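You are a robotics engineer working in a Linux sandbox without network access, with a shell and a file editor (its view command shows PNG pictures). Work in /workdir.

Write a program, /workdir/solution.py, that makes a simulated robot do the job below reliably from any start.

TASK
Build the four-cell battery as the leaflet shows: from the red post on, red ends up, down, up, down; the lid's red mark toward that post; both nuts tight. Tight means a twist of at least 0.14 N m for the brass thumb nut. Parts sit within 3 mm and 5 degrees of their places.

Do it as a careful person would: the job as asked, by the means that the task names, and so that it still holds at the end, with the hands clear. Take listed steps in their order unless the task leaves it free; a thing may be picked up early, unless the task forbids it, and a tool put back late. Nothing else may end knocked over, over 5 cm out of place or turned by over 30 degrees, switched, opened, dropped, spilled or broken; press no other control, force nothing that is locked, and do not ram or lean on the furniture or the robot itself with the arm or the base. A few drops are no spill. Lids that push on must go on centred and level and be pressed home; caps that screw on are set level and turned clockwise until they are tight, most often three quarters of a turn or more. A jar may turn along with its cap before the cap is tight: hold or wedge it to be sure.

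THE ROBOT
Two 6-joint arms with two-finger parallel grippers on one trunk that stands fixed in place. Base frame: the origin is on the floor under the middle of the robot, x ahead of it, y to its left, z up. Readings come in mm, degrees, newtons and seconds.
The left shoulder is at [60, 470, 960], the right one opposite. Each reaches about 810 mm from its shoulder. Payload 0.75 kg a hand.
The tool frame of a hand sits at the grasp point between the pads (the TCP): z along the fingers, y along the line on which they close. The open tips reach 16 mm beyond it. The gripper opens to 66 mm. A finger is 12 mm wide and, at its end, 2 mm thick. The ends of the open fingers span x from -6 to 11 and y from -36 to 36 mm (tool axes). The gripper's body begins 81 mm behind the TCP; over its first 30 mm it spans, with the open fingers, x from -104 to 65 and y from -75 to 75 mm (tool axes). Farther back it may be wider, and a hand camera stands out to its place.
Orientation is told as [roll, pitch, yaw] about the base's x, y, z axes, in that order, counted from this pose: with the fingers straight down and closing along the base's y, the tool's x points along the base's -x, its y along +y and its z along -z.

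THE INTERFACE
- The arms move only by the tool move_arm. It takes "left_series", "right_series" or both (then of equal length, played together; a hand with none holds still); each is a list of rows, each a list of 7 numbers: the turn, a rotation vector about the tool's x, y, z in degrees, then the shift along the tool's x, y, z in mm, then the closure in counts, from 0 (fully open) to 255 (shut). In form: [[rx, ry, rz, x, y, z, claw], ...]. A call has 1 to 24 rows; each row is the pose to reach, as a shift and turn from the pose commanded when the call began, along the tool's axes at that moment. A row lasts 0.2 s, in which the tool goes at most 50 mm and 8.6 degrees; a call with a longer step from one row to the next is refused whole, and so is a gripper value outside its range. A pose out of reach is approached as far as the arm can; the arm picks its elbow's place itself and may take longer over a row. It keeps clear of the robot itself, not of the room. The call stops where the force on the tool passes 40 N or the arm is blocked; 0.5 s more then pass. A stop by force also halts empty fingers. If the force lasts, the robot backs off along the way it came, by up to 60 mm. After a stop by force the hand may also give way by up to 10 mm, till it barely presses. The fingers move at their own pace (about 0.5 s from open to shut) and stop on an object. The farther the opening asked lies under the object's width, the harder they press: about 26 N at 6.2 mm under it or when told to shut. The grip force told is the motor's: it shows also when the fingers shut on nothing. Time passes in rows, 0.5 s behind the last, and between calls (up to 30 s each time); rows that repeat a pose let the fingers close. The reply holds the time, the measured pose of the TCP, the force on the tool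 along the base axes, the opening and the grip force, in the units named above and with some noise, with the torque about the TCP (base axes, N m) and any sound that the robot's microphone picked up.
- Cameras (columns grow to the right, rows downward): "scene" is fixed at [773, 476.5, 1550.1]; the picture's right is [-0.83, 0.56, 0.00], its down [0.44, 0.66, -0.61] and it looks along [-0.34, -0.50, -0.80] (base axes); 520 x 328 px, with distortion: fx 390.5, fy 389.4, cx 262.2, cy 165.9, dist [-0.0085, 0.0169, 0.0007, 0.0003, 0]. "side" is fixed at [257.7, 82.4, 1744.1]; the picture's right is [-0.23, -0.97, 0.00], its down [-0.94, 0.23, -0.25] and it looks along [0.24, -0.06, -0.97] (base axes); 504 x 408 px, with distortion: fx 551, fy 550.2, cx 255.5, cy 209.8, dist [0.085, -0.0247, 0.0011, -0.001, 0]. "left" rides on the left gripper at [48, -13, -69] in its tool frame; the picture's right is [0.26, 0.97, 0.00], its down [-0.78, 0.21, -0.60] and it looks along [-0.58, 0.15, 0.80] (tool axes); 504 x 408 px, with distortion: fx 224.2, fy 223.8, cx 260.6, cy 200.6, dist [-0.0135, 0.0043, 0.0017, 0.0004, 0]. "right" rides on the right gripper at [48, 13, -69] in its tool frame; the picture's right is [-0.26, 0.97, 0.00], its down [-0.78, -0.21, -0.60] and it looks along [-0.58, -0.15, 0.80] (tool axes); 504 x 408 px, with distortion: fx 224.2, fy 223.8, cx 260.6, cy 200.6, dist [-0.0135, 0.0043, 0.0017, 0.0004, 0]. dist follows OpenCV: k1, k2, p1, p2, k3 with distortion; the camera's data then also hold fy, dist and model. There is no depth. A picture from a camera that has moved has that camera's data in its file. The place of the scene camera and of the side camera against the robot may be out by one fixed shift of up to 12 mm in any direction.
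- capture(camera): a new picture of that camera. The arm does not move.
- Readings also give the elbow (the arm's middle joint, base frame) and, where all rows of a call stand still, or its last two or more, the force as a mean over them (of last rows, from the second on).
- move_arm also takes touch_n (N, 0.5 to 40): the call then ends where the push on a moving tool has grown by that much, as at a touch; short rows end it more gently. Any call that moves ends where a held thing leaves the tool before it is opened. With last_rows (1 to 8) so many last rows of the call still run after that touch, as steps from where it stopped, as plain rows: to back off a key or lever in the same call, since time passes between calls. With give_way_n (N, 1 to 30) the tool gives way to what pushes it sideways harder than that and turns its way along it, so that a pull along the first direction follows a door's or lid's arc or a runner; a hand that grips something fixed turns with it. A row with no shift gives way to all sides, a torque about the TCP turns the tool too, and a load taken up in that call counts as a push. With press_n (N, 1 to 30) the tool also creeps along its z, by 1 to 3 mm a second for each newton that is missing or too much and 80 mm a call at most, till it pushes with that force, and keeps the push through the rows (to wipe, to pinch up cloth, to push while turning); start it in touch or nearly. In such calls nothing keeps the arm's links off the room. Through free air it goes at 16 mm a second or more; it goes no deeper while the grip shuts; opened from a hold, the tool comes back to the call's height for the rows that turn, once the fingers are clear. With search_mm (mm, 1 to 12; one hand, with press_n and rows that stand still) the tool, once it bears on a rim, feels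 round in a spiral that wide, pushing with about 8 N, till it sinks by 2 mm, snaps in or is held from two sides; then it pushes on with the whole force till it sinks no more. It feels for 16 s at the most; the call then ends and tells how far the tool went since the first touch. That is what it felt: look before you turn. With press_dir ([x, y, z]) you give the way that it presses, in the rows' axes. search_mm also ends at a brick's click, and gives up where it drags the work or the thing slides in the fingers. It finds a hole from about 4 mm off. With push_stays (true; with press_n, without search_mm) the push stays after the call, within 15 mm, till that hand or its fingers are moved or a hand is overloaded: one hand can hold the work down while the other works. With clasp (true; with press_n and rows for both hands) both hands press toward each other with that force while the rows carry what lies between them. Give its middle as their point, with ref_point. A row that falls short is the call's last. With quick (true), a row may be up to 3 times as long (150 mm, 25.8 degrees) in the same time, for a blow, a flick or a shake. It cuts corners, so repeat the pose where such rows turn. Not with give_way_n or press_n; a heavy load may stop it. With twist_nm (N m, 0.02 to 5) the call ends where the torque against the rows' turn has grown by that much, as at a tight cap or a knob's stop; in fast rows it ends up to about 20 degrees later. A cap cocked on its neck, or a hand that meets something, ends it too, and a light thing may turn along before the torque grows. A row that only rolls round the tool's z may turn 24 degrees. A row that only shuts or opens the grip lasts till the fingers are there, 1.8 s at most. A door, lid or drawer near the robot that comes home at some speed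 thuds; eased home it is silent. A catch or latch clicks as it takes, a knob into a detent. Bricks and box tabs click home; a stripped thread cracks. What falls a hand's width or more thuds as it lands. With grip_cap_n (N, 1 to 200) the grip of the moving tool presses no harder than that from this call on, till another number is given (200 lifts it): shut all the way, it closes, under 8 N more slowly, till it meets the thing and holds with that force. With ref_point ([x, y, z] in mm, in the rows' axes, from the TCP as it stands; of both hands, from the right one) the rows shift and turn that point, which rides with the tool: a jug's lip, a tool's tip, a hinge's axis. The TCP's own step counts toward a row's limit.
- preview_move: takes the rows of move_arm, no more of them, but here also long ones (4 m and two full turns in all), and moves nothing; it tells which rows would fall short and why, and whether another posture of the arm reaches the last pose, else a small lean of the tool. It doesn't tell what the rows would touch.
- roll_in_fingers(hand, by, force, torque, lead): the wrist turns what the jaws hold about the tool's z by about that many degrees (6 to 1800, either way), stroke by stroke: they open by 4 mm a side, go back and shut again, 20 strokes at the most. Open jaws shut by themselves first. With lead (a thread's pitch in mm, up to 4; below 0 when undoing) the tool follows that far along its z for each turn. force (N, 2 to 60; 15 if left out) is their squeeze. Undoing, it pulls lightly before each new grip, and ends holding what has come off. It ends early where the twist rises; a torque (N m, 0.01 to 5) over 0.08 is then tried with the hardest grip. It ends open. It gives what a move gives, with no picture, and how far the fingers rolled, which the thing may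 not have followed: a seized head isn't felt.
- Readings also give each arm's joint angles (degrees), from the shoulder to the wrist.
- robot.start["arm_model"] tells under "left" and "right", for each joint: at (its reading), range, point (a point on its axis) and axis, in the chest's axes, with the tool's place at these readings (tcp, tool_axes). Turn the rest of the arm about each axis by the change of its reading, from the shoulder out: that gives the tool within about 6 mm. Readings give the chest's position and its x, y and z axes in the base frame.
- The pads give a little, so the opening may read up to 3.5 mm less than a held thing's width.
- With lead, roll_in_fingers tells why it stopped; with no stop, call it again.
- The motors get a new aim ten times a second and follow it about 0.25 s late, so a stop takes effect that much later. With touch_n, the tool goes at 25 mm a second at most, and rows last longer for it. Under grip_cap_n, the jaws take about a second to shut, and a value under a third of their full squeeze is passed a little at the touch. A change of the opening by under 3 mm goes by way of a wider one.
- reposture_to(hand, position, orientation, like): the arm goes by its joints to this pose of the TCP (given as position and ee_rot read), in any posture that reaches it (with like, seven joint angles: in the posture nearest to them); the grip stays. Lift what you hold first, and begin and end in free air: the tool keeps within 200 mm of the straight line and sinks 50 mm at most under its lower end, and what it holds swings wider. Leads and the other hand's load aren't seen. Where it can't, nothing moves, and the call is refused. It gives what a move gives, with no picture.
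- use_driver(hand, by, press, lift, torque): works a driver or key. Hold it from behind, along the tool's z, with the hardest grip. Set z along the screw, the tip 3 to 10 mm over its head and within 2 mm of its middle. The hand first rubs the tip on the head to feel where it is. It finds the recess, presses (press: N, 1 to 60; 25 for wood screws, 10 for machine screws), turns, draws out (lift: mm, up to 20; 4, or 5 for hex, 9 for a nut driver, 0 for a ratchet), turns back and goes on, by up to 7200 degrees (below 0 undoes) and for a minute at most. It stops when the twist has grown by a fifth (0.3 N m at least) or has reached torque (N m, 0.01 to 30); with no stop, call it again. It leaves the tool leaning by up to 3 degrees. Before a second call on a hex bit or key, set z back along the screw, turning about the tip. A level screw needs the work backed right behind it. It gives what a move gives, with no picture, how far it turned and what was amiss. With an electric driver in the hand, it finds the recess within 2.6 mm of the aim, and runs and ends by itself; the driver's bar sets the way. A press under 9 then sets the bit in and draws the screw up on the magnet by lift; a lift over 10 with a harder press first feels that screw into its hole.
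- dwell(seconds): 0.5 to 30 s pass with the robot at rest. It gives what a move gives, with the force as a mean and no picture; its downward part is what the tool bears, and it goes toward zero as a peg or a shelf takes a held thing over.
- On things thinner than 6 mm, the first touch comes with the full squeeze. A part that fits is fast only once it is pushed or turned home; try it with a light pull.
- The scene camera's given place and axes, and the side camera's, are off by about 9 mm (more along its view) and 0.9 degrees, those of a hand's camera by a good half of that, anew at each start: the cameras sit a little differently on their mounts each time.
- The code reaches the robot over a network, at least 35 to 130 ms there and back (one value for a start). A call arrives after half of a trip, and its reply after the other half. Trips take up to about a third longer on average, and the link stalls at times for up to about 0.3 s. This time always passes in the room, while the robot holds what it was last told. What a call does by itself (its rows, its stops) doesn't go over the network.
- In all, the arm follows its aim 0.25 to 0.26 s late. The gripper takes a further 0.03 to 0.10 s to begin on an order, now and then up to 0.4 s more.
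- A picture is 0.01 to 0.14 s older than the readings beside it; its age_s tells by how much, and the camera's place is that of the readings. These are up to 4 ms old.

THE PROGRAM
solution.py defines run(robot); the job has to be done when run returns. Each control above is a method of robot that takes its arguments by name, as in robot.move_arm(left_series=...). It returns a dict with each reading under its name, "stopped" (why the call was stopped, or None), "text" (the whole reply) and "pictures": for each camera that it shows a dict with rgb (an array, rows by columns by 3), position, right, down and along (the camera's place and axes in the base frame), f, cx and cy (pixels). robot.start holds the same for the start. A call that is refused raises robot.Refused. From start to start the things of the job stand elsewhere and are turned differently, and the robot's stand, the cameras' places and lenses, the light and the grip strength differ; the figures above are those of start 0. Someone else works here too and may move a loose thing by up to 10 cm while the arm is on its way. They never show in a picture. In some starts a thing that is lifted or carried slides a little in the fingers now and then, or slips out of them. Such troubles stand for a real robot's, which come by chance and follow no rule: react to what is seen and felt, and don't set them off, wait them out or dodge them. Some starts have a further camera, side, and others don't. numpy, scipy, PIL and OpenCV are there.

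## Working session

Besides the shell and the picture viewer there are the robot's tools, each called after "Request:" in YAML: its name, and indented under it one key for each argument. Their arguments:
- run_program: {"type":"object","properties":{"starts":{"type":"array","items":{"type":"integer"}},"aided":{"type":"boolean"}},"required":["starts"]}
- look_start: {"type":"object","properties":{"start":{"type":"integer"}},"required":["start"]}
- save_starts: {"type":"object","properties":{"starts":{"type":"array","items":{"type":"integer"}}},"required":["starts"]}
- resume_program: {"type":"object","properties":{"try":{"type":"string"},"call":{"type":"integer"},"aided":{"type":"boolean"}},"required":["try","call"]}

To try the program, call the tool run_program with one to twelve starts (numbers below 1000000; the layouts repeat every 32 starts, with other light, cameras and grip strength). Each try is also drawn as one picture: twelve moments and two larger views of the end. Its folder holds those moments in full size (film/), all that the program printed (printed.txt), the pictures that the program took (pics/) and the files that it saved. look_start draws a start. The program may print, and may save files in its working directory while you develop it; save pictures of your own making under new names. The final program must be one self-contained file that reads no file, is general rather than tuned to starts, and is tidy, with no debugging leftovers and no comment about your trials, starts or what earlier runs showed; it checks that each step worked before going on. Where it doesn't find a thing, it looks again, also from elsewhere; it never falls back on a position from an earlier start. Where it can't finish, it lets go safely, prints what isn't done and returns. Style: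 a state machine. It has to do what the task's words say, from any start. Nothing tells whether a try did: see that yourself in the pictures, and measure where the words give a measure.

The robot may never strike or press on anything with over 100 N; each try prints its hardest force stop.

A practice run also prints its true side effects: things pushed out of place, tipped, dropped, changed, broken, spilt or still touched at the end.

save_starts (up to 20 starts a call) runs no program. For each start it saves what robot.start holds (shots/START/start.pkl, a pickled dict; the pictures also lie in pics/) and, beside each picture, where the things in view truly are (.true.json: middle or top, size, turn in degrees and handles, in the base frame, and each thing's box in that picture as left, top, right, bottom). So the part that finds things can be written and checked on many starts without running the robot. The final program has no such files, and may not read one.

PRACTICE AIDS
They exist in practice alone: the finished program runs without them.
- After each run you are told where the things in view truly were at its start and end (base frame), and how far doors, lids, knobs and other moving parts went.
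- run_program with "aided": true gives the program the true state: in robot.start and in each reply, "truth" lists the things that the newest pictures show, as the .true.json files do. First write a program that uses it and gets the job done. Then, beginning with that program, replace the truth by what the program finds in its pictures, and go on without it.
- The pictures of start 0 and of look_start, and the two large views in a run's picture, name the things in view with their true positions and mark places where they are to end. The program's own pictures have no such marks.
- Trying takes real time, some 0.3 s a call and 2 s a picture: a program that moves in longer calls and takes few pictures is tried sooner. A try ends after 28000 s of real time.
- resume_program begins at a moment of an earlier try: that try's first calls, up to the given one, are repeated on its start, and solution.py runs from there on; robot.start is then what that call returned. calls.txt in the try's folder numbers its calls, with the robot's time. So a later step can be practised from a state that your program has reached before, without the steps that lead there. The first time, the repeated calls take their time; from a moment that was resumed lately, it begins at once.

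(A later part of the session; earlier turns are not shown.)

Request:
run_program:
  starts: [112,116,127,118,124,126,97,102,104,108,110,117]
  aided: true

```text
start 112: the program ran to its end; ended at 2033 s after 814 calls; force stops 0; side effects: none; picture: runs/037_start112/film.png
truly, at the start (base frame, mm): teal cell middle [490.0, 250.0, 769.0], turned 0.0 degrees; teal cell middle [490.0, 145.0, 769.0], turned 0.0 degrees; teal cell middle [550.0, 250.0, 769.0], turned 0.0 degrees; teal cell middle [550.0, 145.0, 769.0], turned 0.0 degrees; white spacer middle [467.0, -238.0, 763.0], turned -127.0 degrees; grey contact lid middle [560.0, -175.0, 774.0], turned -90.0 degrees; brass thumb nut middle [413.0, 2.0, 757.0], turned 81.0 degrees; brass thumb nut middle [578.0, 3.0, 766.0], turned 58.0 degrees; cell holder middle [535.0, 10.0, 807.0], turned -90.0 degrees; cream pack board middle [525.0, 10.0, 758.0], turned -90.0 degrees; roll stick middle [545.0, 402.0, 816.0], turned to -0.0 degrees (shut -25.0, open 25.0); cell leaflet middle [705.0, 40.0, 883.0], turned -90.0 degrees; transmitter power button middle [545.0, 450.0, 792.0], slid to -0.0 (shut 0.0, open 2.0); radio transmitter middle [568.0, 450.0, 771.0], turned -90.0 degrees
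truly, at the end (base frame, mm): teal cell middle [535.0, -28.0, 799.0], turned -7.0 degrees; teal cell middle [535.0, 22.0, 799.0], turned -179.0 degrees; teal cell middle [535.0, -3.0, 799.0], turned 0.0 degrees; teal cell middle [535.0, 46.0, 799.0], turned 158.0 degrees; white spacer middle [535.0, 9.0, 823.0], turned -90.0 degrees; grey contact lid middle [535.0, 10.0, 842.0], turned -90.0 degrees; brass thumb nut middle [534.0, -52.0, 849.0], turned -11.0 degrees; brass thumb nut middle [535.0, 70.0, 849.0], turned -82.0 degrees; roll stick middle [545.0, 402.0, 816.0], turned to -0.0 degrees (shut -25.0, open 25.0); transmitter power button middle [545.0, 450.0, 792.0], slid to -0.0 (shut 0.0, open 2.0); throttle stick middle [533.0, 498.0, 813.0], turned to -25.0 degrees (shut -25.0, open 25.0); radio transmitter middle [568.0, 450.0, 771.0], turned -90.0 degrees; arming switch middle [600.0, 518.0, 806.0], turned to -25.0 degrees (shut -25.0, open 25.0); cell holder middle [535.0, 9.0, 807.0], turned -90.0 degrees; cream pack board middle [525.0, 10.0, 758.0], turned -90.0 degrees
truly, parts that move: roll stick turns from -25 (shut) to 25 (open) degrees: -0 at the start, -0 to -0 on the way, -0 at the end; transmitter power button slides from 0 (shut) to 2 (open) mm: -0 at the start, -0 to -0 on the way, -0 at the end; throttle stick turns from -25 (shut) to 25 (open) degrees: -25 at the start, -25 to -25 on the way, -25 at the end; arming switch turns from -25 (shut) to 25 (open) degrees: -25 at the start, -25 to -25 on the way, -25 at the end; top parts cabinet drawer slides from 0 (shut) to 315 (open) mm: 0 at the start, 0 to 0 on the way, 0 at the end; motor bell turns from 0 (shut) to 360 (open) degrees: 0 at the start, 0 to 0 on the way, 0 at the end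; tare button slides from 0 (shut) to 2 (open) mm: -0 at the start, -0 to -0 on the way, -0 at the end; motor bell turns from 0 (shut) to 360 (open) degrees: 0 at the start, 0 to 0 on the way, 0 at the end
calls 814 cpu 326 troubles 0 report c814 t2033  The battery is built and both nuts are tight.

start 116: the program ran to its end; ended at 1741 s after 691 calls; force stops 0; side effects: none; picture: runs/037_start116/film.png
truly, at the start (base frame, mm): teal cell middle [440.0, 150.0, 769.0], turned 0.0 degrees; teal cell middle [440.0, 45.0, 769.0], turned 0.0 degrees; teal cell middle [500.0, 150.0, 769.0], turned 0.0 degrees; teal cell middle [500.0, 45.0, 769.0], turned 0.0 degrees; white spacer middle [458.0, -343.0, 763.0], turned -85.0 degrees; grey contact lid middle [510.0, -275.0, 774.0], turned -90.0 degrees; brass thumb nut middle [367.0, 33.0, 757.0], turned 58.0 degrees; brass thumb nut middle [393.0, -92.0, 758.0], turned 153.0 degrees; cell holder middle [485.0, -90.0, 807.0], turned -90.0 degrees; cream pack board middle [475.0, -90.0, 758.0], turned -90.0 degrees; roll stick middle [495.0, 302.0, 816.0], turned to -0.0 degrees (shut -25.0, open 25.0); cell leaflet middle [655.0, -60.0, 883.0], turned -90.0 degrees; transmitter power button middle [495.0, 350.0, 792.0], slid to -0.0 (shut 0.0, open 2.0); radio transmitter middle [517.0, 350.0, 771.0], turned -90.0 degrees
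truly, at the end (base frame, mm): teal cell middle [484.0, -127.0, 799.0], turned 180.0 degrees; teal cell middle [485.0, -79.0, 799.0], turned -84.0 degrees; teal cell middle [485.0, -103.0, 799.0], turned -90.0 degrees; teal cell middle [486.0, -54.0, 799.0], turned -23.0 degrees; white spacer middle [485.0, -91.0, 823.0], turned -91.0 degrees; grey contact lid middle [485.0, -91.0, 842.0], turned -91.0 degrees; brass thumb nut middle [485.0, -152.0, 849.0], turned -115.0 degrees; brass thumb nut middle [486.0, -30.0, 849.0], turned -45.0 degrees; roll stick middle [495.0, 302.0, 816.0], turned to -0.0 degrees (shut -25.0, open 25.0); transmitter power button middle [495.0, 350.0, 792.0], slid to -0.0 (shut 0.0, open 2.0); radio transmitter middle [517.0, 350.0, 771.0], turned -90.0 degrees; cell holder middle [485.0, -91.0, 807.0], turned -91.0 degrees; cream pack board middle [475.0, -90.0, 758.0], turned -90.0 degrees; cell leaflet middle [655.0, -60.0, 883.0], turned -90.0 degrees
truly, parts that move: roll stick turns from -25 (shut) to 25 (open) degrees: -0 at the start, -0 to -0 on the way, -0 at the end; transmitter power button slides from 0 (shut) to 2 (open) mm: -0 at the start, -0 to -0 on the way, -0 at the end; motor bell turns from 0 (shut) to 360 (open) degrees: 0 at the start, 0 to 0 on the way, 0 at the end; top parts cabinet drawer slides from 0 (shut) to 315 (open) mm: 0 at the start, 0 to 0 on the way, 0 at the end; throttle stick turns from -25 (shut) to 25 (open) degrees: -25 at the start, -25 to -25 on the way, -25 at the end; arming switch turns from -25 (shut) to 25 (open) degrees: -25 at the start, -25 to -25 on the way, -25 at the end; second parts cabinet drawer slides from 0 (shut) to 315 (open) mm: 0 at the start, 0 to 0 on the way, 0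 at the end; pliers handle turns from 0 (shut) to 35 (open) degrees: 0 at the start, 0 to 0 on the way, 0 at the end
calls 691 cpu 272 troubles 0 report c691 t1741  The battery is built and both nuts are tight.

start 127: the program ran to its end; ended at 1944 s after 775 calls; force stops 0; side effects: none; picture: runs/037_start127/film.png
truly, at the start (base frame, mm): teal cell middle [490.0, 100.0, 769.0], turned 0.0 degrees; teal cell middle [490.0, -5.0, 769.0], turned 0.0 degrees; teal cell middle [550.0, 100.0, 769.0], turned 0.0 degrees; teal cell middle [550.0, -5.0, 769.0], turned 0.0 degrees; white spacer middle [490.0, -325.0, 763.0], turned -90.0 degrees; grey contact lid middle [560.0, -325.0, 774.0], turned -90.0 degrees; brass thumb nut middle [438.0, 45.0, 759.0], turned -79.0 degrees; brass thumb nut middle [416.0, 5.0, 757.0], turned 101.0 degrees; roll stick middle [545.0, 252.0, 816.0], turned to -0.0 degrees (shut -25.0, open 25.0); cell holder middle [535.0, -140.0, 807.0], turned -90.0 degrees; cream pack board middle [525.0, -140.0, 758.0], turned -90.0 degrees; transmitter power button middle [545.0, 300.0, 792.0], slid to -0.0 (shut 0.0, open 2.0); radio transmitter middle [568.0, 300.0, 771.0], turned -90.0 degrees; throttle stick middle [533.0, 348.0, 813.0], turned to -25.0 degrees (shut -25.0, open 25.0); cell leaflet middle [705.0, -110.0, 883.0], turned -90.0 degrees; arming switch middle [600.0, 368.0, 806.0], turned to -25.0 degrees (shut -25.0, open 25.0)
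truly, at the end (base frame, mm): teal cell middle [534.0, -177.0, 799.0], turned -91.0 degrees; teal cell middle [535.0, -128.0, 799.0], turned -98.0 degrees; teal cell middle [534.0, -152.0, 799.0], turned 29.0 degrees; teal cell middle [535.0, -104.0, 799.0], turned 38.0 degrees; white spacer middle [534.0, -140.0, 823.0], turned 89.0 degrees; grey contact lid middle [534.0, -141.0, 842.0], turned -91.0 degrees; brass thumb nut middle [534.0, -202.0, 849.0], turned 66.0 degrees; brass thumb nut middle [535.0, -80.0, 849.0], turned -128.0 degrees; throttle stick middle [533.0, 348.0, 813.0], turned to -25.0 degrees (shut -25.0, open 25.0); transmitter power button middle [545.0, 300.0, 792.0], slid to -0.0 (shut 0.0, open 2.0); radio transmitter middle [568.0, 300.0, 771.0], turned -90.0 degrees; arming switch middle [600.0, 368.0, 806.0], turned to -25.0 degrees (shut -25.0, open 25.0); cell holder middle [535.0, -141.0, 807.0], turned -90.0 degrees; cream pack board middle [525.0, -140.0, 758.0], turned -90.0 degrees
truly, parts that move: roll stick turns from -25 (shut) to 25 (open) degrees: -0 at the start, -0 to -0 on the way, -0 at the end; transmitter power button slides from 0 (shut) to 2 (open) mm: -0 at the start, -0 to -0 on the way, -0 at the end; throttle stick turns from -25 (shut) to 25 (open) degrees: -25 at the start, -25 to -25 on the way, -25 at the end; arming switch turns from -25 (shut) to 25 (open) degrees: -25 at the start, -25 to -25 on the way, -25 at the end; tare button slides from 0 (shut) to 2 (open) mm: -0 at the start, -0 to -0 on the way, -0 at the end; motor bell turns from 0 (shut) to 360 (open) degrees: 0 at the start, 0 to 0 on the way, 0 at the end; scale power button slides from 0 (shut) to 2 (open) mm: -0 at the start, -0 to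 -0 on the way, -0 at the end; top parts cabinet drawer slides from 0 (shut) to 315 (open) mm: 0 at the start, 0 to 0 on the way, 0 at the end
calls 775 cpu 361 troubles 1 report c775 t1944  The battery is built and both nuts are tight.

start 118: the program ran to its end; ended at 1700 s after 667 calls; force stops 0; side effects: none; picture: runs/037_start118/film.png
truly, at the start (base frame, mm): teal cell middle [390.0, 250.0, 769.0], turned 0.0 degrees; teal cell middle [390.0, 145.0, 769.0], turned 0.0 degrees; teal cell middle [450.0, 250.0, 769.0], turned 0.0 degrees; teal cell middle [450.0, 145.0, 769.0], turned 0.0 degrees; white spacer middle [385.0, -259.0, 763.0], turned -70.0 degrees; grey contact lid middle [460.0, -175.0, 774.0], turned -90.0 degrees; brass thumb nut middle [336.0, 159.0, 760.0], turned 97.0 degrees; brass thumb nut middle [374.0, 28.0, 766.0], turned -13.0 degrees; roll stick middle [445.0, 402.0, 816.0], turned to -0.0 degrees (shut -25.0, open 25.0); transmitter power button middle [445.0, 450.0, 792.0], slid to -0.0 (shut 0.0, open 2.0); cell holder middle [435.0, 10.0, 807.0], turned -90.0 degrees; throttle stick middle [433.0, 498.0, 813.0], turned to -25.0 degrees (shut -25.0, open 25.0); cream pack board middle [425.0, 10.0, 758.0], turned -90.0 degrees; radio transmitter middle [468.0, 450.0, 771.0], turned -90.0 degrees; cell leaflet middle [605.0, 40.0, 883.0], turned -90.0 degrees; tare button middle [632.0, 475.0, 772.0], slid to -0.0 (shut 0.0, open 2.0)
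truly, at the end (base frame, mm): teal cell middle [435.0, -28.0, 799.0], turned 27.0 degrees; teal cell middle [434.0, 46.0, 799.0], turned -89.0 degrees; teal cell middle [435.0, -3.0, 799.0], turned -89.0 degrees; teal cell middle [435.0, 21.0, 799.0], turned -6.0 degrees; white spacer middle [435.0, 9.0, 823.0], turned 90.0 degrees; grey contact lid middle [434.0, 9.0, 842.0], turned -90.0 degrees; brass thumb nut middle [435.0, -52.0, 849.0], turned -134.0 degrees; brass thumb nut middle [435.0, 70.0, 849.0], turned -105.0 degrees; roll stick middle [445.0, 402.0, 816.0], turned to -0.0 degrees (shut -25.0, open 25.0); transmitter power button middle [445.0, 450.0, 792.0], slid to -0.0 (shut 0.0, open 2.0); throttle stick middle [433.0, 498.0, 813.0], turned to -25.0 degrees (shut -25.0, open 25.0); radio transmitter middle [468.0, 450.0, 771.0], turned -90.0 degrees; cell holder middle [435.0, 9.0, 807.0], turned -90.0 degrees; cream pack board middle [425.0, 10.0, 758.0], turned -90.0 degrees; cell leaflet middle [605.0, 40.0, 883.0], turned -90.0 degrees; red propeller nut middle [736.0, -180.0, 947.0], turned -90.0 degrees
truly, parts that move: roll stick turns from -25 (shut) to 25 (open) degrees: -0 at the start, -0 to -0 on the way, -0 at the end; transmitter power button slides from 0 (shut) to 2 (open) mm: -0 at the start, -0 to -0 on the way, -0 at the end; throttle stick turns from -25 (shut) to 25 (open) degrees: -25 at the start, -25 to -25 on the way, -25 at the end; tare button slides from 0 (shut) to 2 (open) mm: -0 at the start, -0 to -0 on the way, -0 at the end; motor bell turns from 0 (shut) to 360 (open) degrees: 0 at the start, 0 to 0 on the way, 0 at the end; top parts cabinet drawer slides from 0 (shut) to 315 (open) mm: 0 at the start, 0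 to 0 on the way, 0 at the end; arming switch turns from -25 (shut) to 25 (open) degrees: -25 at the start, -25 to -25 on the way, -25 at the end; second parts cabinet drawer slides from 0 (shut) to 315 (open) mm: 0 at the start, 0 to 0 on the way, 0 at the end
calls 667 cpu 314 troubles 0 report c667 t1700  The battery is built and both nuts are tight.

start 124: the program ran to its end; ended at 2083 s after 806 calls; force stops 0; side effects: none; picture: runs/037_start124/film.png
truly, at the start (base frame, mm): teal cell middle [440.0, 250.0, 769.0], turned 0.0 degrees; teal cell middle [440.0, 145.0, 769.0], turned 0.0 degrees; teal cell middle [500.0, 250.0, 769.0], turned 0.0 degrees; teal cell middle [500.0, 145.0, 769.0], turned 0.0 degrees; white spacer middle [440.0, -175.0, 763.0], turned -90.0 degrees; grey contact lid middle [510.0, -175.0, 774.0], turned -90.0 degrees; brass thumb nut middle [388.0, 142.0, 760.0], turned -89.0 degrees; brass thumb nut middle [372.0, -205.0, 757.0], turned -41.0 degrees; cell holder middle [485.0, 10.0, 807.0], turned -90.0 degrees; cream pack board middle [475.0, 10.0, 758.0], turned -90.0 degrees; roll stick middle [495.0, 402.0, 816.0], turned to -0.0 degrees (shut -25.0, open 25.0); cell leaflet middle [655.0, 40.0, 883.0], turned -90.0 degrees; transmitter power button middle [495.0, 450.0, 792.0], slid to -0.0 (shut 0.0, open 2.0); throttle stick middle [483.0, 498.0, 813.0], turned to -25.0 degrees (shut -25.0, open 25.0); radio transmitter middle [517.0, 450.0, 771.0], turned -90.0 degrees; arming switch middle [550.0, 519.0, 806.0], turned to -25.0 degrees (shut -25.0, open 25.0)
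truly, at the end (base frame, mm): teal cell middle [485.0, -27.0, 799.0], turned 165.0 degrees; teal cell middle [485.0, 22.0, 799.0], turned 164.0 degrees; teal cell middle [485.0, -2.0, 799.0], turned -92.0 degrees; teal cell middle [484.0, 47.0, 799.0], turned -27.0 degrees; white spacer middle [484.0, 10.0, 823.0], turned 90.0 degrees; grey contact lid middle [484.0, 10.0, 842.0], turned -89.0 degrees; brass thumb nut middle [484.0, 71.0, 849.0], turned 68.0 degrees; brass thumb nut middle [484.0, -51.0, 849.0], turned -131.0 degrees; roll stick middle [495.0, 402.0, 816.0], turned to -0.0 degrees (shut -25.0, open 25.0); transmitter power button middle [495.0, 450.0, 792.0], slid to -0.0 (shut 0.0, open 2.0); throttle stick middle [483.0, 498.0, 813.0], turned to -25.0 degrees (shut -25.0, open 25.0); radio transmitter middle [517.0, 450.0, 771.0], turned -90.0 degrees; arming switch middle [550.0, 519.0, 806.0], turned to -25.0 degrees (shut -25.0, open 25.0); cell holder middle [485.0, 10.0, 807.0], turned -90.0 degrees; cream pack board middle [475.0, 10.0, 758.0], turned -90.0 degrees; cell leaflet middle [655.0, 40.0, 883.0], turned -90.0 degrees
truly, parts that move: roll stick turns from -25 (shut) to 25 (open) degrees: -0 at the start, -0 to -0 on the way, -0 at the end; transmitter power button slides from 0 (shut) to 2 (open) mm: -0 at the start, -0 to -0 on the way, -0 at the end; throttle stick turns from -25 (shut) to 25 (open) degrees: -25 at the start, -25 to -25 on the way, -25 at the end; arming switch turns from -25 (shut) to 25 (open) degrees: -25 at the start, -25 to -25 on the way, -25 at the end; motor bell turns from 0 (shut) to 360 (open) degrees: 0 at the start, 0 to 0 on the way, 0 at the end; pliers handle turns from 0 (shut) to 35 (open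) degrees: 0 at the start, 0 to 0 on the way, 0 at the end; top parts cabinet drawer slides from 0 (shut) to 315 (open) mm: 0 at the start, 0 to 0 on the way, 0 at the end
calls 806 cpu 382 troubles 2 report c806 t2082  The battery is built and both nuts are tight.

start 126: the program ran to its end; ended at 1780 s after 703 calls; force stops 0; side effects: none; picture: runs/037_start126/film.png
truly, at the start (base frame, mm): teal cell middle [440.0, 150.0, 769.0], turned 0.0 degrees; teal cell middle [440.0, 45.0, 769.0], turned 0.0 degrees; teal cell middle [500.0, 150.0, 769.0], turned 0.0 degrees; teal cell middle [500.0, 45.0, 769.0], turned 0.0 degrees; white spacer middle [440.0, -275.0, 763.0], turned -90.0 degrees; grey contact lid middle [510.0, -275.0, 774.0], turned -90.0 degrees; brass thumb nut middle [386.0, -133.0, 760.0], turned -84.0 degrees; brass thumb nut middle [378.0, -46.0, 757.0], turned -74.0 degrees; cell holder middle [485.0, -90.0, 807.0], turned -90.0 degrees; cream pack board middle [475.0, -90.0, 758.0], turned -90.0 degrees; roll stick middle [495.0, 302.0, 816.0], turned to -0.0 degrees (shut -25.0, open 25.0); cell leaflet middle [655.0, -60.0, 883.0], turned -90.0 degrees; transmitter power button middle [495.0, 350.0, 792.0], slid to -0.0 (shut 0.0, open 2.0); radio transmitter middle [518.0, 350.0, 771.0], turned -90.0 degrees; throttle stick middle [483.0, 398.0, 813.0], turned to -25.0 degrees (shut -25.0, open 25.0); arming switch middle [550.0, 418.0, 806.0], turned to -25.0 degrees (shut -25.0, open 25.0)
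truly, at the end (base frame, mm): teal cell middle [485.0, -127.0, 799.0], turned 151.0 degrees; teal cell middle [485.0, -78.0, 799.0], turned -91.0 degrees; teal cell middle [485.0, -102.0, 799.0], turned -98.0 degrees; teal cell middle [486.0, -53.0, 799.0], turned -23.0 degrees; white spacer middle [485.0, -90.0, 823.0], turned -90.0 degrees; grey contact lid middle [485.0, -90.0, 842.0], turned -90.0 degrees; brass thumb nut middle [485.0, -151.0, 849.0], turned -139.0 degrees; brass thumb nut middle [486.0, -29.0, 849.0], turned -104.0 degrees; roll stick middle [495.0, 302.0, 816.0], turned to -0.0 degrees (shut -25.0, open 25.0); throttle stick middle [483.0, 398.0, 813.0], turned to -25.0 degrees (shut -25.0, open 25.0); transmitter power button middle [495.0, 350.0, 792.0], slid to -0.0 (shut 0.0, open 2.0); radio transmitter middle [518.0, 350.0, 771.0], turned -90.0 degrees; arming switch middle [550.0, 418.0, 806.0], turned to -25.0 degrees (shut -25.0, open 25.0); cell holder middle [486.0, -90.0, 807.0], turned -90.0 degrees; cream pack board middle [475.0, -90.0, 758.0], turned -90.0 degrees; cell leaflet middle [655.0, -60.0, 883.0], turned -90.0 degrees
truly, parts that move: roll stick turns from -25 (shut) to 25 (open) degrees: -0 at the start, -0 to -0 on the way, -0 at the end; transmitter power button slides from 0 (shut) to 2 (open) mm: -0 at the start, -0 to -0 on the way, -0 at the end; throttle stick turns from -25 (shut) to 25 (open) degrees: -25 at the start, -25 to -25 on the way, -25 at the end; arming switch turns from -25 (shut) to 25 (open) degrees: -25 at the start, -25 to -25 on the way, -25 at the end; tare button slides from 0 (shut) to 2 (open) mm: -0 at the start, -0 to -0 on the way, -0 at the end; top parts cabinet drawer slides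 from 0 (shut) to 315 (open) mm: 0 at the start, 0 to 0 on the way, 0 at the end; motor bell turns from 0 (shut) to 360 (open) degrees: 0 at the start, 0 to 0 on the way, 0 at the end; pliers handle turns from 0 (shut) to 35 (open) degrees: 0 at the start, 0 to 0 on the way, 0 at the end
calls 703 cpu 307 troubles 1 report c703 t1780  The battery is built and both nuts are tight.

start 97: the program ran to its end; ended at 1771 s after 695 calls; force stops 0; side effects: none; picture: runs/037_start97/film.png
truly, at the start (base frame, mm): teal cell middle [440.0, 150.0, 769.0], turned 0.0 degrees; teal cell middle [440.0, 45.0, 769.0], turned 0.0 degrees; teal cell middle [500.0, 150.0, 769.0], turned 0.0 degrees; teal cell middle [500.0, 45.0, 769.0], turned 0.0 degrees; white spacer middle [440.0, -275.0, 763.0], turned -90.0 degrees; grey contact lid middle [510.0, -275.0, 774.0], turned -90.0 degrees; brass thumb nut middle [423.0, -101.0, 766.0], turned 73.0 degrees; brass thumb nut middle [374.0, -28.0, 757.0], turned 163.0 degrees; cell holder middle [485.0, -90.0, 807.0], turned -90.0 degrees; cream pack board middle [475.0, -90.0, 758.0], turned -90.0 degrees; cell leaflet middle [655.0, -60.0, 883.0], turned -90.0 degrees; roll stick middle [495.0, 302.0, 816.0], turned to -0.0 degrees (shut -25.0, open 25.0); transmitter power button middle [495.0, 350.0, 792.0], slid to -0.0 (shut 0.0, open 2.0); radio transmitter middle [518.0, 350.0, 771.0], turned -90.0 degrees; throttle stick middle [483.0, 398.0, 813.0], turned to -25.0 degrees (shut -25.0, open 25.0)
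truly, at the end (base frame, mm): teal cell middle [485.0, -126.0, 799.0], turned 149.0 degrees; teal cell middle [485.0, -77.0, 799.0], turned -99.0 degrees; teal cell middle [485.0, -102.0, 799.0], turned -98.0 degrees; teal cell middle [485.0, -53.0, 799.0], turned -31.0 degrees; white spacer middle [485.0, -90.0, 823.0], turned -90.0 degrees; grey contact lid middle [485.0, -90.0, 842.0], turned -90.0 degrees; brass thumb nut middle [486.0, -29.0, 849.0], turned 15.0 degrees; brass thumb nut middle [485.0, -151.0, 849.0], turned 126.0 degrees; roll stick middle [495.0, 302.0, 816.0], turned to -0.0 degrees (shut -25.0, open 25.0); throttle stick middle [483.0, 398.0, 813.0], turned to -25.0 degrees (shut -25.0, open 25.0); transmitter power button middle [495.0, 350.0, 792.0], slid to -0.0 (shut 0.0, open 2.0); radio transmitter middle [518.0, 350.0, 771.0], turned -90.0 degrees; cell holder middle [485.0, -90.0, 807.0], turned -90.0 degrees; cream pack board middle [475.0, -90.0, 758.0], turned -90.0 degrees; cell leaflet middle [655.0, -60.0, 883.0], turned -90.0 degrees
truly, parts that move: roll stick turns from -25 (shut) to 25 (open) degrees: -0 at the start, -0 to -0 on the way, -0 at the end; transmitter power button slides from 0 (shut) to 2 (open) mm: -0 at the start, -0 to -0 on the way, -0 at the end; throttle stick turns from -25 (shut) to 25 (open) degrees: -25 at the start, -25 to -25 on the way, -25 at the end; tare button slides from 0 (shut) to 2 (open) mm: -0 at the start, -0 to -0 on the way, -0 at the end; arming switch turns from -25 (shut) to 25 (open) degrees: -25 at the start, -25 to -25 on the way, -25 at the end; motor bell turns from 0 (shut) to 360 (open) degrees: 0 at the start, 0 to 0 on the way, 0 at the end; second parts cabinet drawer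 slides from 0 (shut) to 315 (open) mm: 0 at the start, 0 to 0 on the way, 0 at the end; pliers handle turns from 0 (shut) to 35 (open) degrees: 0 at the start, 0 to 0 on the way, 0 at the end
calls 695 cpu 322 troubles 0 report c695 t1771  The battery is built and both nuts are tight.

start 102: the program ran to its end; ended at 2123 s after 595 calls; force stops 0; side effects: none; picture: runs/037_start102/film.png
truly, at the start (base frame, mm): teal cell middle [490.0, 300.0, 769.0], turned 0.0 degrees; teal cell middle [490.0, 195.0, 769.0], turned 0.0 degrees; teal cell middle [550.0, 300.0, 769.0], turned 0.0 degrees; teal cell middle [550.0, 195.0, 769.0], turned 0.0 degrees; white spacer middle [490.0, -125.0, 763.0], turned -90.0 degrees; grey contact lid middle [560.0, -125.0, 774.0], turned -90.0 degrees; brass thumb nut middle [484.0, 75.0, 766.0], turned -119.0 degrees; brass thumb nut middle [439.0, -113.0, 757.0], turned 67.0 degrees; cell holder middle [535.0, 60.0, 807.0], turned -90.0 degrees; cream pack board middle [525.0, 60.0, 758.0], turned -90.0 degrees; roll stick middle [545.0, 452.0, 816.0], turned to -0.0 degrees (shut -25.0, open 25.0); cell leaflet middle [705.0, 90.0, 883.0], turned -90.0 degrees; transmitter power button middle [545.0, 500.0, 792.0], slid to -0.0 (shut 0.0, open 2.0); radio transmitter middle [568.0, 500.0, 771.0], turned -90.0 degrees; throttle stick middle [533.0, 548.0, 813.0], turned to -25.0 degrees (shut -25.0, open 25.0)
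truly, at the end (base frame, mm): teal cell middle [535.0, 48.0, 799.0], turned 3.0 degrees; teal cell middle [508.0, 17.0, 782.0], turned 81.0 degrees; teal cell middle [535.0, 73.0, 799.0], turned -2.0 degrees; teal cell middle [536.0, 97.0, 799.0], turned -36.0 degrees; white spacer middle [490.0, -125.0, 763.0], turned -90.0 degrees; grey contact lid middle [560.0, -125.0, 774.0], turned -90.0 degrees; brass thumb nut middle [484.0, 75.0, 766.0], turned -119.0 degrees; brass thumb nut middle [439.0, -113.0, 757.0], turned 67.0 degrees; roll stick middle [545.0, 452.0, 816.0], turned to -0.0 degrees (shut -25.0, open 25.0); transmitter power button middle [545.0, 500.0, 792.0], slid to -0.0 (shut 0.0, open 2.0); radio transmitter middle [568.0, 500.0, 771.0], turned -90.0 degrees; throttle stick middle [533.0, 548.0, 813.0], turned to -25.0 degrees (shut -25.0, open 25.0); cell holder middle [535.0, 60.0, 807.0], turned -90.0 degrees; cream pack board middle [525.0, 60.0, 758.0], turned -90.0 degrees; arming switch middle [600.0, 568.0, 806.0], turned to -25.0 degrees (shut -25.0, open 25.0)
truly, parts that move: roll stick turns from -25 (shut) to 25 (open) degrees: -0 at the start, -0 to -0 on the way, -0 at the end; transmitter power button slides from 0 (shut) to 2 (open) mm: -0 at the start, -0 to -0 on the way, -0 at the end; throttle stick turns from -25 (shut) to 25 (open) degrees: -25 at the start, -25 to -25 on the way, -25 at the end; arming switch turns from -25 (shut) to 25 (open) degrees: -25 at the start, -25 to -25 on the way, -25 at the end; motor bell turns from 0 (shut) to 360 (open) degrees: 0 at the start, 0 to 0 on the way, 0 at the end; top parts cabinet drawer slides from 0 (shut) to 315 (open) mm: 0 at the start, 0 to 0 on the way, 0 at the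 end; pliers handle turns from 0 (shut) to 35 (open) degrees: 0 at the start, 0 to 0 on the way, 0 at the end; motor bell turns from 0 (shut) to 360 (open) degrees: -0 at the start, -0 to -0 on the way, -0 at the end
calls 595 cpu 742 troubles 14 the black post is not in place; the nut on the red post is not tight; the nut on the black post is not tight.

start 104: the program ran to its end; ended at 1887 s after 742 calls; force stops 0; side effects: none; picture: runs/037_start104/film.png
truly, at the start (base frame, mm): teal cell middle [440.0, 150.0, 769.0], turned 0.0 degrees; teal cell middle [440.0, 45.0, 769.0], turned 0.0 degrees; teal cell middle [500.0, 150.0, 769.0], turned 0.0 degrees; teal cell middle [500.0, 45.0, 769.0], turned 0.0 degrees; white spacer middle [406.0, -240.0, 763.0], turned -109.0 degrees; grey contact lid middle [510.0, -275.0, 774.0], turned -90.0 degrees; brass thumb nut middle [388.0, 133.0, 757.0], turned -13.0 degrees; brass thumb nut middle [392.0, -347.0, 760.0], turned 36.0 degrees; cell holder middle [485.0, -90.0, 807.0], turned -90.0 degrees; cream pack board middle [475.0, -90.0, 758.0], turned -90.0 degrees; roll stick middle [495.0, 302.0, 816.0], turned to -0.0 degrees (shut -25.0, open 25.0); transmitter power button middle [495.0, 350.0, 792.0], slid to -0.0 (shut 0.0, open 2.0); throttle stick middle [483.0, 398.0, 813.0], turned to -25.0 degrees (shut -25.0, open 25.0); cell leaflet middle [655.0, -60.0, 883.0], turned -90.0 degrees; radio transmitter middle [518.0, 350.0, 771.0], turned -90.0 degrees; arming switch middle [550.0, 418.0, 806.0], turned to -25.0 degrees (shut -25.0, open 25.0)
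truly, at the end (base frame, mm): teal cell middle [485.0, -127.0, 799.0], turned 150.0 degrees; teal cell middle [485.0, -78.0, 799.0], turned -98.0 degrees; teal cell middle [485.0, -103.0, 799.0], turned -98.0 degrees; teal cell middle [486.0, -54.0, 799.0], turned -30.0 degrees; white spacer middle [485.0, -91.0, 823.0], turned -90.0 degrees; grey contact lid middle [486.0, -91.0, 842.0], turned -90.0 degrees; brass thumb nut middle [486.0, -30.0, 849.0], turned -76.0 degrees; brass thumb nut middle [485.0, -152.0, 849.0], turned -66.0 degrees; roll stick middle [495.0, 302.0, 816.0], turned to -0.0 degrees (shut -25.0, open 25.0); throttle stick middle [483.0, 398.0, 813.0], turned to -25.0 degrees (shut -25.0, open 25.0); transmitter power button middle [495.0, 350.0, 792.0], slid to -0.0 (shut 0.0, open 2.0); radio transmitter middle [518.0, 350.0, 771.0], turned -90.0 degrees; arming switch middle [550.0, 418.0, 806.0], turned to -25.0 degrees (shut -25.0, open 25.0); cell holder middle [485.0, -91.0, 807.0], turned -90.0 degrees; cream pack board middle [475.0, -90.0, 758.0], turned -90.0 degrees; tare button middle [682.0, 375.0, 772.0], slid to -0.0 (shut 0.0, open 2.0)
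truly, parts that move: roll stick turns from -25 (shut) to 25 (open) degrees: -0 at the start, -0 to -0 on the way, -0 at the end; transmitter power button slides from 0 (shut) to 2 (open) mm: -0 at the start, -0 to -0 on the way, -0 at the end; throttle stick turns from -25 (shut) to 25 (open) degrees: -25 at the start, -25 to -25 on the way, -25 at the end; arming switch turns from -25 (shut) to 25 (open) degrees: -25 at the start, -25 to -25 on the way, -25 at the end; tare button slides from 0 (shut) to 2 (open) mm: -0 at the start, -0 to -0 on the way, -0 at the end; top parts cabinet drawer slides from 0 (shut) to 315 (open) mm: 0 at the start, 0 to 0 on the way, 0 at the end; pliers handle turns from 0 (shut) to 35 (open) degrees: 0 at the start, 0 to 0 on the way, 0 at the end; motor bell turns from 0 (shut) to 360 (open) degrees: 0 at the start, 0 to 0 on the way, 0 at the end
calls 742 cpu 359 troubles 6 report c742 t1887  The battery is built and both nuts are tight.

start 108: the program ran to its end; ended at 1949 s after 785 calls; force stops 0; side effects: none; picture: runs/037_start108/film.png
truly, at the start (base frame, mm): teal cell middle [490.0, 250.0, 769.0], turned 0.0 degrees; teal cell middle [490.0, 145.0, 769.0], turned 0.0 degrees; teal cell middle [550.0, 250.0, 769.0], turned 0.0 degrees; teal cell middle [550.0, 145.0, 769.0], turned 0.0 degrees; white spacer middle [441.0, -53.0, 761.0], turned -103.0 degrees; grey contact lid middle [560.0, -175.0, 774.0], turned -90.0 degrees; brass thumb nut middle [517.0, -143.0, 766.0], turned -7.0 degrees; brass thumb nut middle [517.0, -272.0, 766.0], turned -83.0 degrees; cell holder middle [535.0, 10.0, 807.0], turned -90.0 degrees; cream pack board middle [525.0, 10.0, 758.0], turned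 -90.0 degrees; roll stick middle [545.0, 402.0, 816.0], turned to -0.0 degrees (shut -25.0, open 25.0); transmitter power button middle [545.0, 450.0, 792.0], slid to -0.0 (shut 0.0, open 2.0); cell leaflet middle [705.0, 40.0, 883.0], turned -90.0 degrees; radio transmitter middle [568.0, 450.0, 771.0], turned -90.0 degrees
truly, at the end (base frame, mm): teal cell middle [535.0, -28.0, 799.0], turned -7.0 degrees; teal cell middle [535.0, 21.0, 799.0], turned 164.0 degrees; teal cell middle [535.0, -4.0, 799.0], turned 0.0 degrees; teal cell middle [535.0, 45.0, 799.0], turned 156.0 degrees; white spacer middle [534.0, 9.0, 823.0], turned -90.0 degrees; grey contact lid middle [534.0, 9.0, 842.0], turned -90.0 degrees; brass thumb nut middle [535.0, 70.0, 849.0], turned -116.0 degrees; brass thumb nut middle [534.0, -52.0, 849.0], turned -136.0 degrees; roll stick middle [545.0, 402.0, 816.0], turned to -0.0 degrees (shut -25.0, open 25.0); transmitter power button middle [545.0, 450.0, 792.0], slid to -0.0 (shut 0.0, open 2.0); radio transmitter middle [568.0, 450.0, 771.0], turned -90.0 degrees; arming switch middle [600.0, 518.0, 806.0], turned to -25.0 degrees (shut -25.0, open 25.0); cell holder middle [534.0, 9.0, 807.0], turned -90.0 degrees; cream pack board middle [525.0, 9.0, 758.0], turned -90.0 degrees
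truly, parts that move: roll stick turns from -25 (shut) to 25 (open) degrees: -0 at the start, -0 to -0 on the way, -0 at the end; transmitter power button slides from 0 (shut) to 2 (open) mm: -0 at the start, -0 to -0 on the way, -0 at the end; arming switch turns from -25 (shut) to 25 (open) degrees: -25 at the start, -25 to -25 on the way, -25 at the end; motor bell turns from 0 (shut) to 360 (open) degrees: 0 at the start, 0 to 0 on the way, 0 at the end; top parts cabinet drawer slides from 0 (shut) to 315 (open) mm: 0 at the start, 0 to 0 on the way, 0 at the end; throttle stick turns from -25 (shut) to 25 (open) degrees: -25 at the start, -25 to -25 on the way, -25 at the end; pliers handle turns from 0 (shut) to 35 (open) degrees: 0 at the start, 0 to 0 on the way, 0 at the end
calls 785 cpu 351 troubles 2 report c785 t1949  The battery is built and both nuts are tight.

start 110: the program ran to its end; ended at 2072 s after 790 calls; force stops 0; side effects: none; picture: runs/037_start110/film.png
truly, at the start (base frame, mm): teal cell middle [440.0, 250.0, 769.0], turned 0.0 degrees; teal cell middle [440.0, 145.0, 769.0], turned 0.0 degrees; teal cell middle [500.0, 250.0, 769.0], turned 0.0 degrees; teal cell middle [500.0, 145.0, 769.0], turned 0.0 degrees; white spacer middle [434.0, -208.0, 763.0], turned -74.0 degrees; grey contact lid middle [518.0, -196.0, 774.0], turned 83.0 degrees; brass thumb nut middle [377.0, -49.0, 757.0], turned -43.0 degrees; brass thumb nut middle [611.0, -211.0, 757.0], turned -18.0 degrees; cell holder middle [485.0, 10.0, 807.0], turned -90.0 degrees; cream pack board middle [475.0, 10.0, 758.0], turned -90.0 degrees; roll stick middle [495.0, 402.0, 816.0], turned to -0.0 degrees (shut -25.0, open 25.0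); cell leaflet middle [655.0, 40.0, 883.0], turned -90.0 degrees; radio transmitter middle [518.0, 450.0, 771.0], turned -90.0 degrees; throttle stick middle [483.0, 498.0, 813.0], turned to -25.0 degrees (shut -25.0, open 25.0); arming switch middle [550.0, 518.0, 806.0], turned to -25.0 degrees (shut -25.0, open 25.0)
truly, at the end (base frame, mm): teal cell middle [485.0, -27.0, 799.0], turned 179.0 degrees; teal cell middle [485.0, 21.0, 799.0], turned 171.0 degrees; teal cell middle [485.0, -3.0, 799.0], turned -89.0 degrees; teal cell middle [485.0, 47.0, 799.0], turned -22.0 degrees; white spacer middle [485.0, 9.0, 823.0], turned 89.0 degrees; grey contact lid middle [485.0, 9.0, 842.0], turned -90.0 degrees; brass thumb nut middle [485.0, 70.0, 849.0], turned -79.0 degrees; brass thumb nut middle [484.0, -52.0, 849.0], turned 35.0 degrees; roll stick middle [495.0, 402.0, 816.0], turned to -0.0 degrees (shut -25.0, open 25.0); throttle stick middle [483.0, 498.0, 813.0], turned to -25.0 degrees (shut -25.0, open 25.0); radio transmitter middle [518.0, 450.0, 771.0], turned -90.0 degrees; arming switch middle [550.0, 518.0, 806.0], turned to -25.0 degrees (shut -25.0, open 25.0); cell holder middle [485.0, 9.0, 807.0], turned -90.0 degrees; cream pack board middle [475.0, 10.0, 758.0], turned -90.0 degrees; cell leaflet middle [655.0, 40.0, 883.0], turned -90.0 degrees
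truly, parts that move: roll stick turns from -25 (shut) to 25 (open) degrees: -0 at the start, -0 to -0 on the way, -0 at the end; throttle stick turns from -25 (shut) to 25 (open) degrees: -25 at the start, -25 to -25 on the way, -25 at the end; arming switch turns from -25 (shut) to 25 (open) degrees: -25 at the start, -25 to -25 on the way, -25 at the end; motor bell turns from 0 (shut) to 360 (open) degrees: 0 at the start, 0 to 0 on the way, 0 at the end; transmitter power button slides from 0 (shut) to 2 (open) mm: -0 at the start, -0 to -0 on the way, -0 at the end; top parts cabinet drawer slides from 0 (shut) to 315 (open) mm: 0 at the start, 0 to 0 on the way, 0 at the end; pliers handle turns from 0 (shut) to 35 (open) degrees: 0 at the start, 0 to 0 on the way, 0 at the end; tare button slides from 0 (shut) to 2 (open) mm: -0 at the start, -0 to -0 on the way, -0 at the end
calls 790 cpu 421 troubles 2 report c790 t2072  The battery is built and both nuts are tight.

start 117: the program ran to its end; ended at 1868 s after 739 calls; force stops 0; side effects: none; picture: runs/037_start117/film.png
truly, at the start (base frame, mm): teal cell middle [490.0, 250.0, 769.0], turned 0.0 degrees; teal cell middle [490.0, 145.0, 769.0], turned 0.0 degrees; teal cell middle [550.0, 250.0, 769.0], turned 0.0 degrees; teal cell middle [550.0, 145.0, 769.0], turned 0.0 degrees; white spacer middle [511.0, -257.0, 763.0], turned 91.0 degrees; grey contact lid middle [446.0, -247.0, 770.0], turned 94.0 degrees; brass thumb nut middle [422.0, -128.0, 757.0], turned -179.0 degrees; brass thumb nut middle [587.0, -268.0, 766.0], turned 14.0 degrees; cell holder middle [535.0, 10.0, 807.0], turned -90.0 degrees; cream pack board middle [525.0, 10.0, 758.0], turned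 -90.0 degrees
truly, at the end (base frame, mm): teal cell middle [535.0, -28.0, 799.0], turned -6.0 degrees; teal cell middle [534.0, 21.0, 799.0], turned 179.0 degrees; teal cell middle [534.0, -4.0, 799.0], turned 1.0 degrees; teal cell middle [534.0, 46.0, 799.0], turned -23.0 degrees; white spacer middle [534.0, 9.0, 823.0], turned 90.0 degrees; grey contact lid middle [534.0, 9.0, 842.0], turned -90.0 degrees; brass thumb nut middle [535.0, 70.0, 849.0], turned -138.0 degrees; brass thumb nut middle [535.0, -52.0, 849.0], turned -14.0 degrees; roll stick middle [545.0, 402.0, 816.0], turned to -0.0 degrees (shut -25.0, open 25.0); transmitter power button middle [545.0, 450.0, 792.0], slid to -0.0 (shut 0.0, open 2.0); throttle stick middle [533.0, 498.0, 813.0], turned to -25.0 degrees (shut -25.0, open 25.0); radio transmitter middle [568.0, 450.0, 771.0], turned -90.0 degrees; arming switch middle [600.0, 518.0, 806.0], turned to -25.0 degrees (shut -25.0, open 25.0); cell holder middle [535.0, 9.0, 807.0], turned -90.0 degrees; cream pack board middle [525.0, 10.0, 758.0], turned -90.0 degrees
truly, parts that move: roll stick turns from -25 (shut) to 25 (open) degrees: -0 at the start, -0 to -0 on the way, -0 at the end; transmitter power button slides from 0 (shut) to 2 (open) mm: -0 at the start, -0 to -0 on the way, -0 at the end; throttle stick turns from -25 (shut) to 25 (open) degrees: -25 at the start, -25 to -25 on the way, -25 at the end; arming switch turns from -25 (shut) to 25 (open) degrees: -25 at the start, -25 to -25 on the way, -25 at the end; motor bell turns from 0 (shut) to 360 (open) degrees: 0 at the start, 0 to 0 on the way, 0 at the end; top parts cabinet drawer slides from 0 (shut) to 315 (open) mm: 0 at the start, 0 to 0 on the way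, 0 at the end; pliers handle turns from 0 (shut) to 35 (open) degrees: 0 at the start, 0 to 0 on the way, 0 at the end
calls 739 cpu 275 troubles 0 report c739 t1868  The battery is built and both nuts are tight.
```

```bash
cd /workdir; cut -c1-330 runs/037_start102/out.txt | tail -n +28
```

```text
#survey c199 t590  L204:0.87 R209:0.63 R212:0.81 R215:0.00 R217:0.68 R219:1.00 L223:0.64 (cpu 36) s[-45 -185 4]t0y0m1.77 c[-45 240 10]t90y-89m1.73 l[26 -184 0]t0y0m1.61 n[-51 15 9]t0y-174m1.75 n[-96 -173 0]t0y-147m1.63 
#inspect c223 t686 cell 3 L225:0.83 -> c[-45 239 10]t90y-89m1.73 
#take c225 t702  pick left 0@-179 q93 L228:0.74 f0.65/0.6mm1d L231:0.76 f0.65/0.2mm0d L236:0.74 f0.57/1.8mm1d 
#carry c236 t745  L239:0.94 f0.52/1.4mm2d R242:0.23 f0.96/1.2mm2d R244:0.27 f0.82/0.5mm0d R252:0.55 f0.65/0.5mm2d 
#carry c252 t776  
#set_in c252 t776  R257:0.74 f0.53/4.3mm2d L258:0.60 f0.76/0.9mm0d R261:0.57 f0.65/1.1mm1d L262:0.66 f0.74/1.1mm0d 
  LOWER [0.7 1.1 14.2 -0.2 0.3 -0.1] 60@-90 right q40 8 [0.8 0.3 7.4] 1 [0.0 1.3 0.3]
  R272:0.51 f0.72/0.8mm1d L273:0.67 f0.89/0.1mm0d sit [-0.8 0.1 -0.0 -0.4 0.6 -0.0] 
#book c273 t816  holder [-0.1 -0.1 -0.1]
#survey c273 t816  L276:0.83 R282:0.63 L286:0.77 R290:0.76 L294:0.65 R297:0.76 L300:0.93 
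!!c300 (cpu 33) s[-45 -185 4]t0y0m1.77 l[25 -183 0]t0y0m1.66 n[-51 15 9]t0y-174m1.75 n[-96 -173 0]t0y-147m1.63 survey: no loose cell is to be seen

#recover c300 t919  
#survey c301 t925  L304:0.79 R309:0.74 R312:0.82 R315:0.93 R317:0.76 R319:1.00 L323:0.65 
!!c323 (cpu 33) s[-45 -185 4]t0y0m1.77 n[-51 15 9]t0y-174m1.75 n[-96 -173 0]t0y-147m1.63 n[-53 -51 11]t90y31m1.09 survey: no loose cell is to be seen

#recover c323 t1013  
#survey c324 t1020  L327:0.78 R331:0.93 L334:0.79 R337:0.99 L340:0.69 R343:0.70 L347:0.86 
!!c347 (cpu 30) s[-45 -185 4]t0y0m1.77 l[25 -186 0]t0y-0m1.52 n[-51 15 9]t0y-174m1.75 n[-96 -173 0]t0y-147m1.63 survey: no loose cell is to be seen

#recover c347 t1110  
#survey c350 t1124  L352:0.95 R356:0.78 R359:0.78 R362:0.00 R364:0.68 R366:1.00 L370:0.79 
!!c370 (cpu 31) l[26 -184 0]t0y-0m1.80 s[-45 -185 4]t0y0m1.80 n[-51 15 9]t0y-174m1.75 n[-96 -173 0]t0y-147m1.63 survey: no loose cell is to be seen

#recover c370 t1202  
#survey c371 t1208  L374:0.75 R379:0.61 L383:0.78 R387:0.91 L391:0.67 R394:0.81 L397:0.85 
!!c397 (cpu 34) l[26 -184 0]t0y-0m1.80 s[-45 -185 4]t0y0m1.80 n[-51 15 9]t0y-174m1.75 n[-96 -173 0]t0y-147m1.63 survey: no loose cell is to be seen

#recover c397 t1308  
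#survey c398 t1314  L401:0.86 R405:0.77 R407:0.63 R410:0.77 R412:0.66 R414:0.76 L419:0.81 
!!c419 (cpu 29) l[26 -184 0]t0y-0m1.80 s[-45 -185 4]t0y0m1.80 n[-51 15 9]t0y-174m1.75 n[-96 -173 0]t0y-156m1.60 survey: no loose cell is to be seen

#recover c419 t1391  
#survey c422 t1405  L424:0.95 R428:0.65 L432:0.60 R436:0.00 L440:0.67 R443:1.00 L446:0.66 
!!c446 (cpu 32) l[26 -184 0]t0y-0m1.80 s[-45 -185 4]t0y0m1.80 n[-51 15 9]t0y-174m1.75 n[-96 -173 0]t0y-156m1.60 survey: no loose cell is to be seen

#recover c446 t1494  
#survey c447 t1500  L450:0.84 R455:0.64 R457:0.62 R459:0.78 R461:0.76 R463:0.77 L467:0.93 
!!c467 (cpu 41) l[26 -184 0]t0y-0m1.80 s[-45 -185 4]t0y0m1.80 n[-51 15 9]t0y-174m1.75 n[-96 -173 0]t0y-156m1.60 survey: no loose cell is to be seen

#recover c467 t1584  
#survey c468 t1592  L471:0.79 R476:0.74 L480:0.80 R484:0.00 L488:0.66 R491:0.84 L494:0.62 
!!c494 (cpu 43) l[26 -184 0]t0y-0m1.80 s[-45 -185 4]t0y0m1.80 n[-51 15 9]t0y-174m1.75 n[-96 -173 0]t0y-156m1.60 survey: no loose cell is to be seen

#recover c494 t1696  
#survey c495 t1703  L498:0.74 R502:0.87 R504:0.77 R506:0.88 R508:0.67 R510:0.70 L514:0.87 
!!c514 (cpu 36) l[26 -184 0]t0y-0m1.80 s[-45 -185 4]t0y0m1.80 n[-51 15 9]t0y-174m1.75 n[-96 -174 0]t0y-174m1.69 survey: no loose cell is to be seen

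#recover c514 t1780  
#survey c517 t1794  L519:0.93 R523:0.78 L527:0.77 R531:0.00 L535:0.67 R539:0.82 L543:0.80 
!!c543 (cpu 38) l[26 -184 0]t0y-0m1.80 s[-45 -185 4]t0y0m1.80 n[-51 15 9]t0y-174m1.75 n[-96 -174 0]t0y-174m1.69 survey: no loose cell is to be seen

#recover c543 t1897  
#survey c544 t1904  L547:0.76 R552:0.65 R555:0.83 R558:0.91 R560:0.68 R563:0.78 L566:0.92 
!!c566 (cpu 39) s[-45 -185 4]t0y0m1.80 l[27 -183 0]t0y-0m1.43 n[-51 15 9]t0y-174m1.75 n[-96 -174 0]t0y-174m1.69 survey: no loose cell is to be seen

#recover c566 t1994  
#survey c567 t2001  L570:0.86 R574:0.76 L577:0.81 R580:1.00 L584:0.81 R588:0.70 L592:0.80 
!!c592 (cpu 40) s[-45 -185 4]t0y0m1.80 l[25 -191 -1]t7y-2m1.50 n[-96 -174 0]t0y-174m1.69 n[-53 -51 11]t90y-0m1.08 survey: no loose cell is to be seen

#give_up c592 t2107  
#clear c592 t2107  
#report c595 t2123  Not done: the cell 4 is not in place; the spacer is not in place; the lid is not in place; the nut on the red post is not in place; the nut on the black post is not in place; the nut on the red post is not tight; the nut on the black post is not tight.
```

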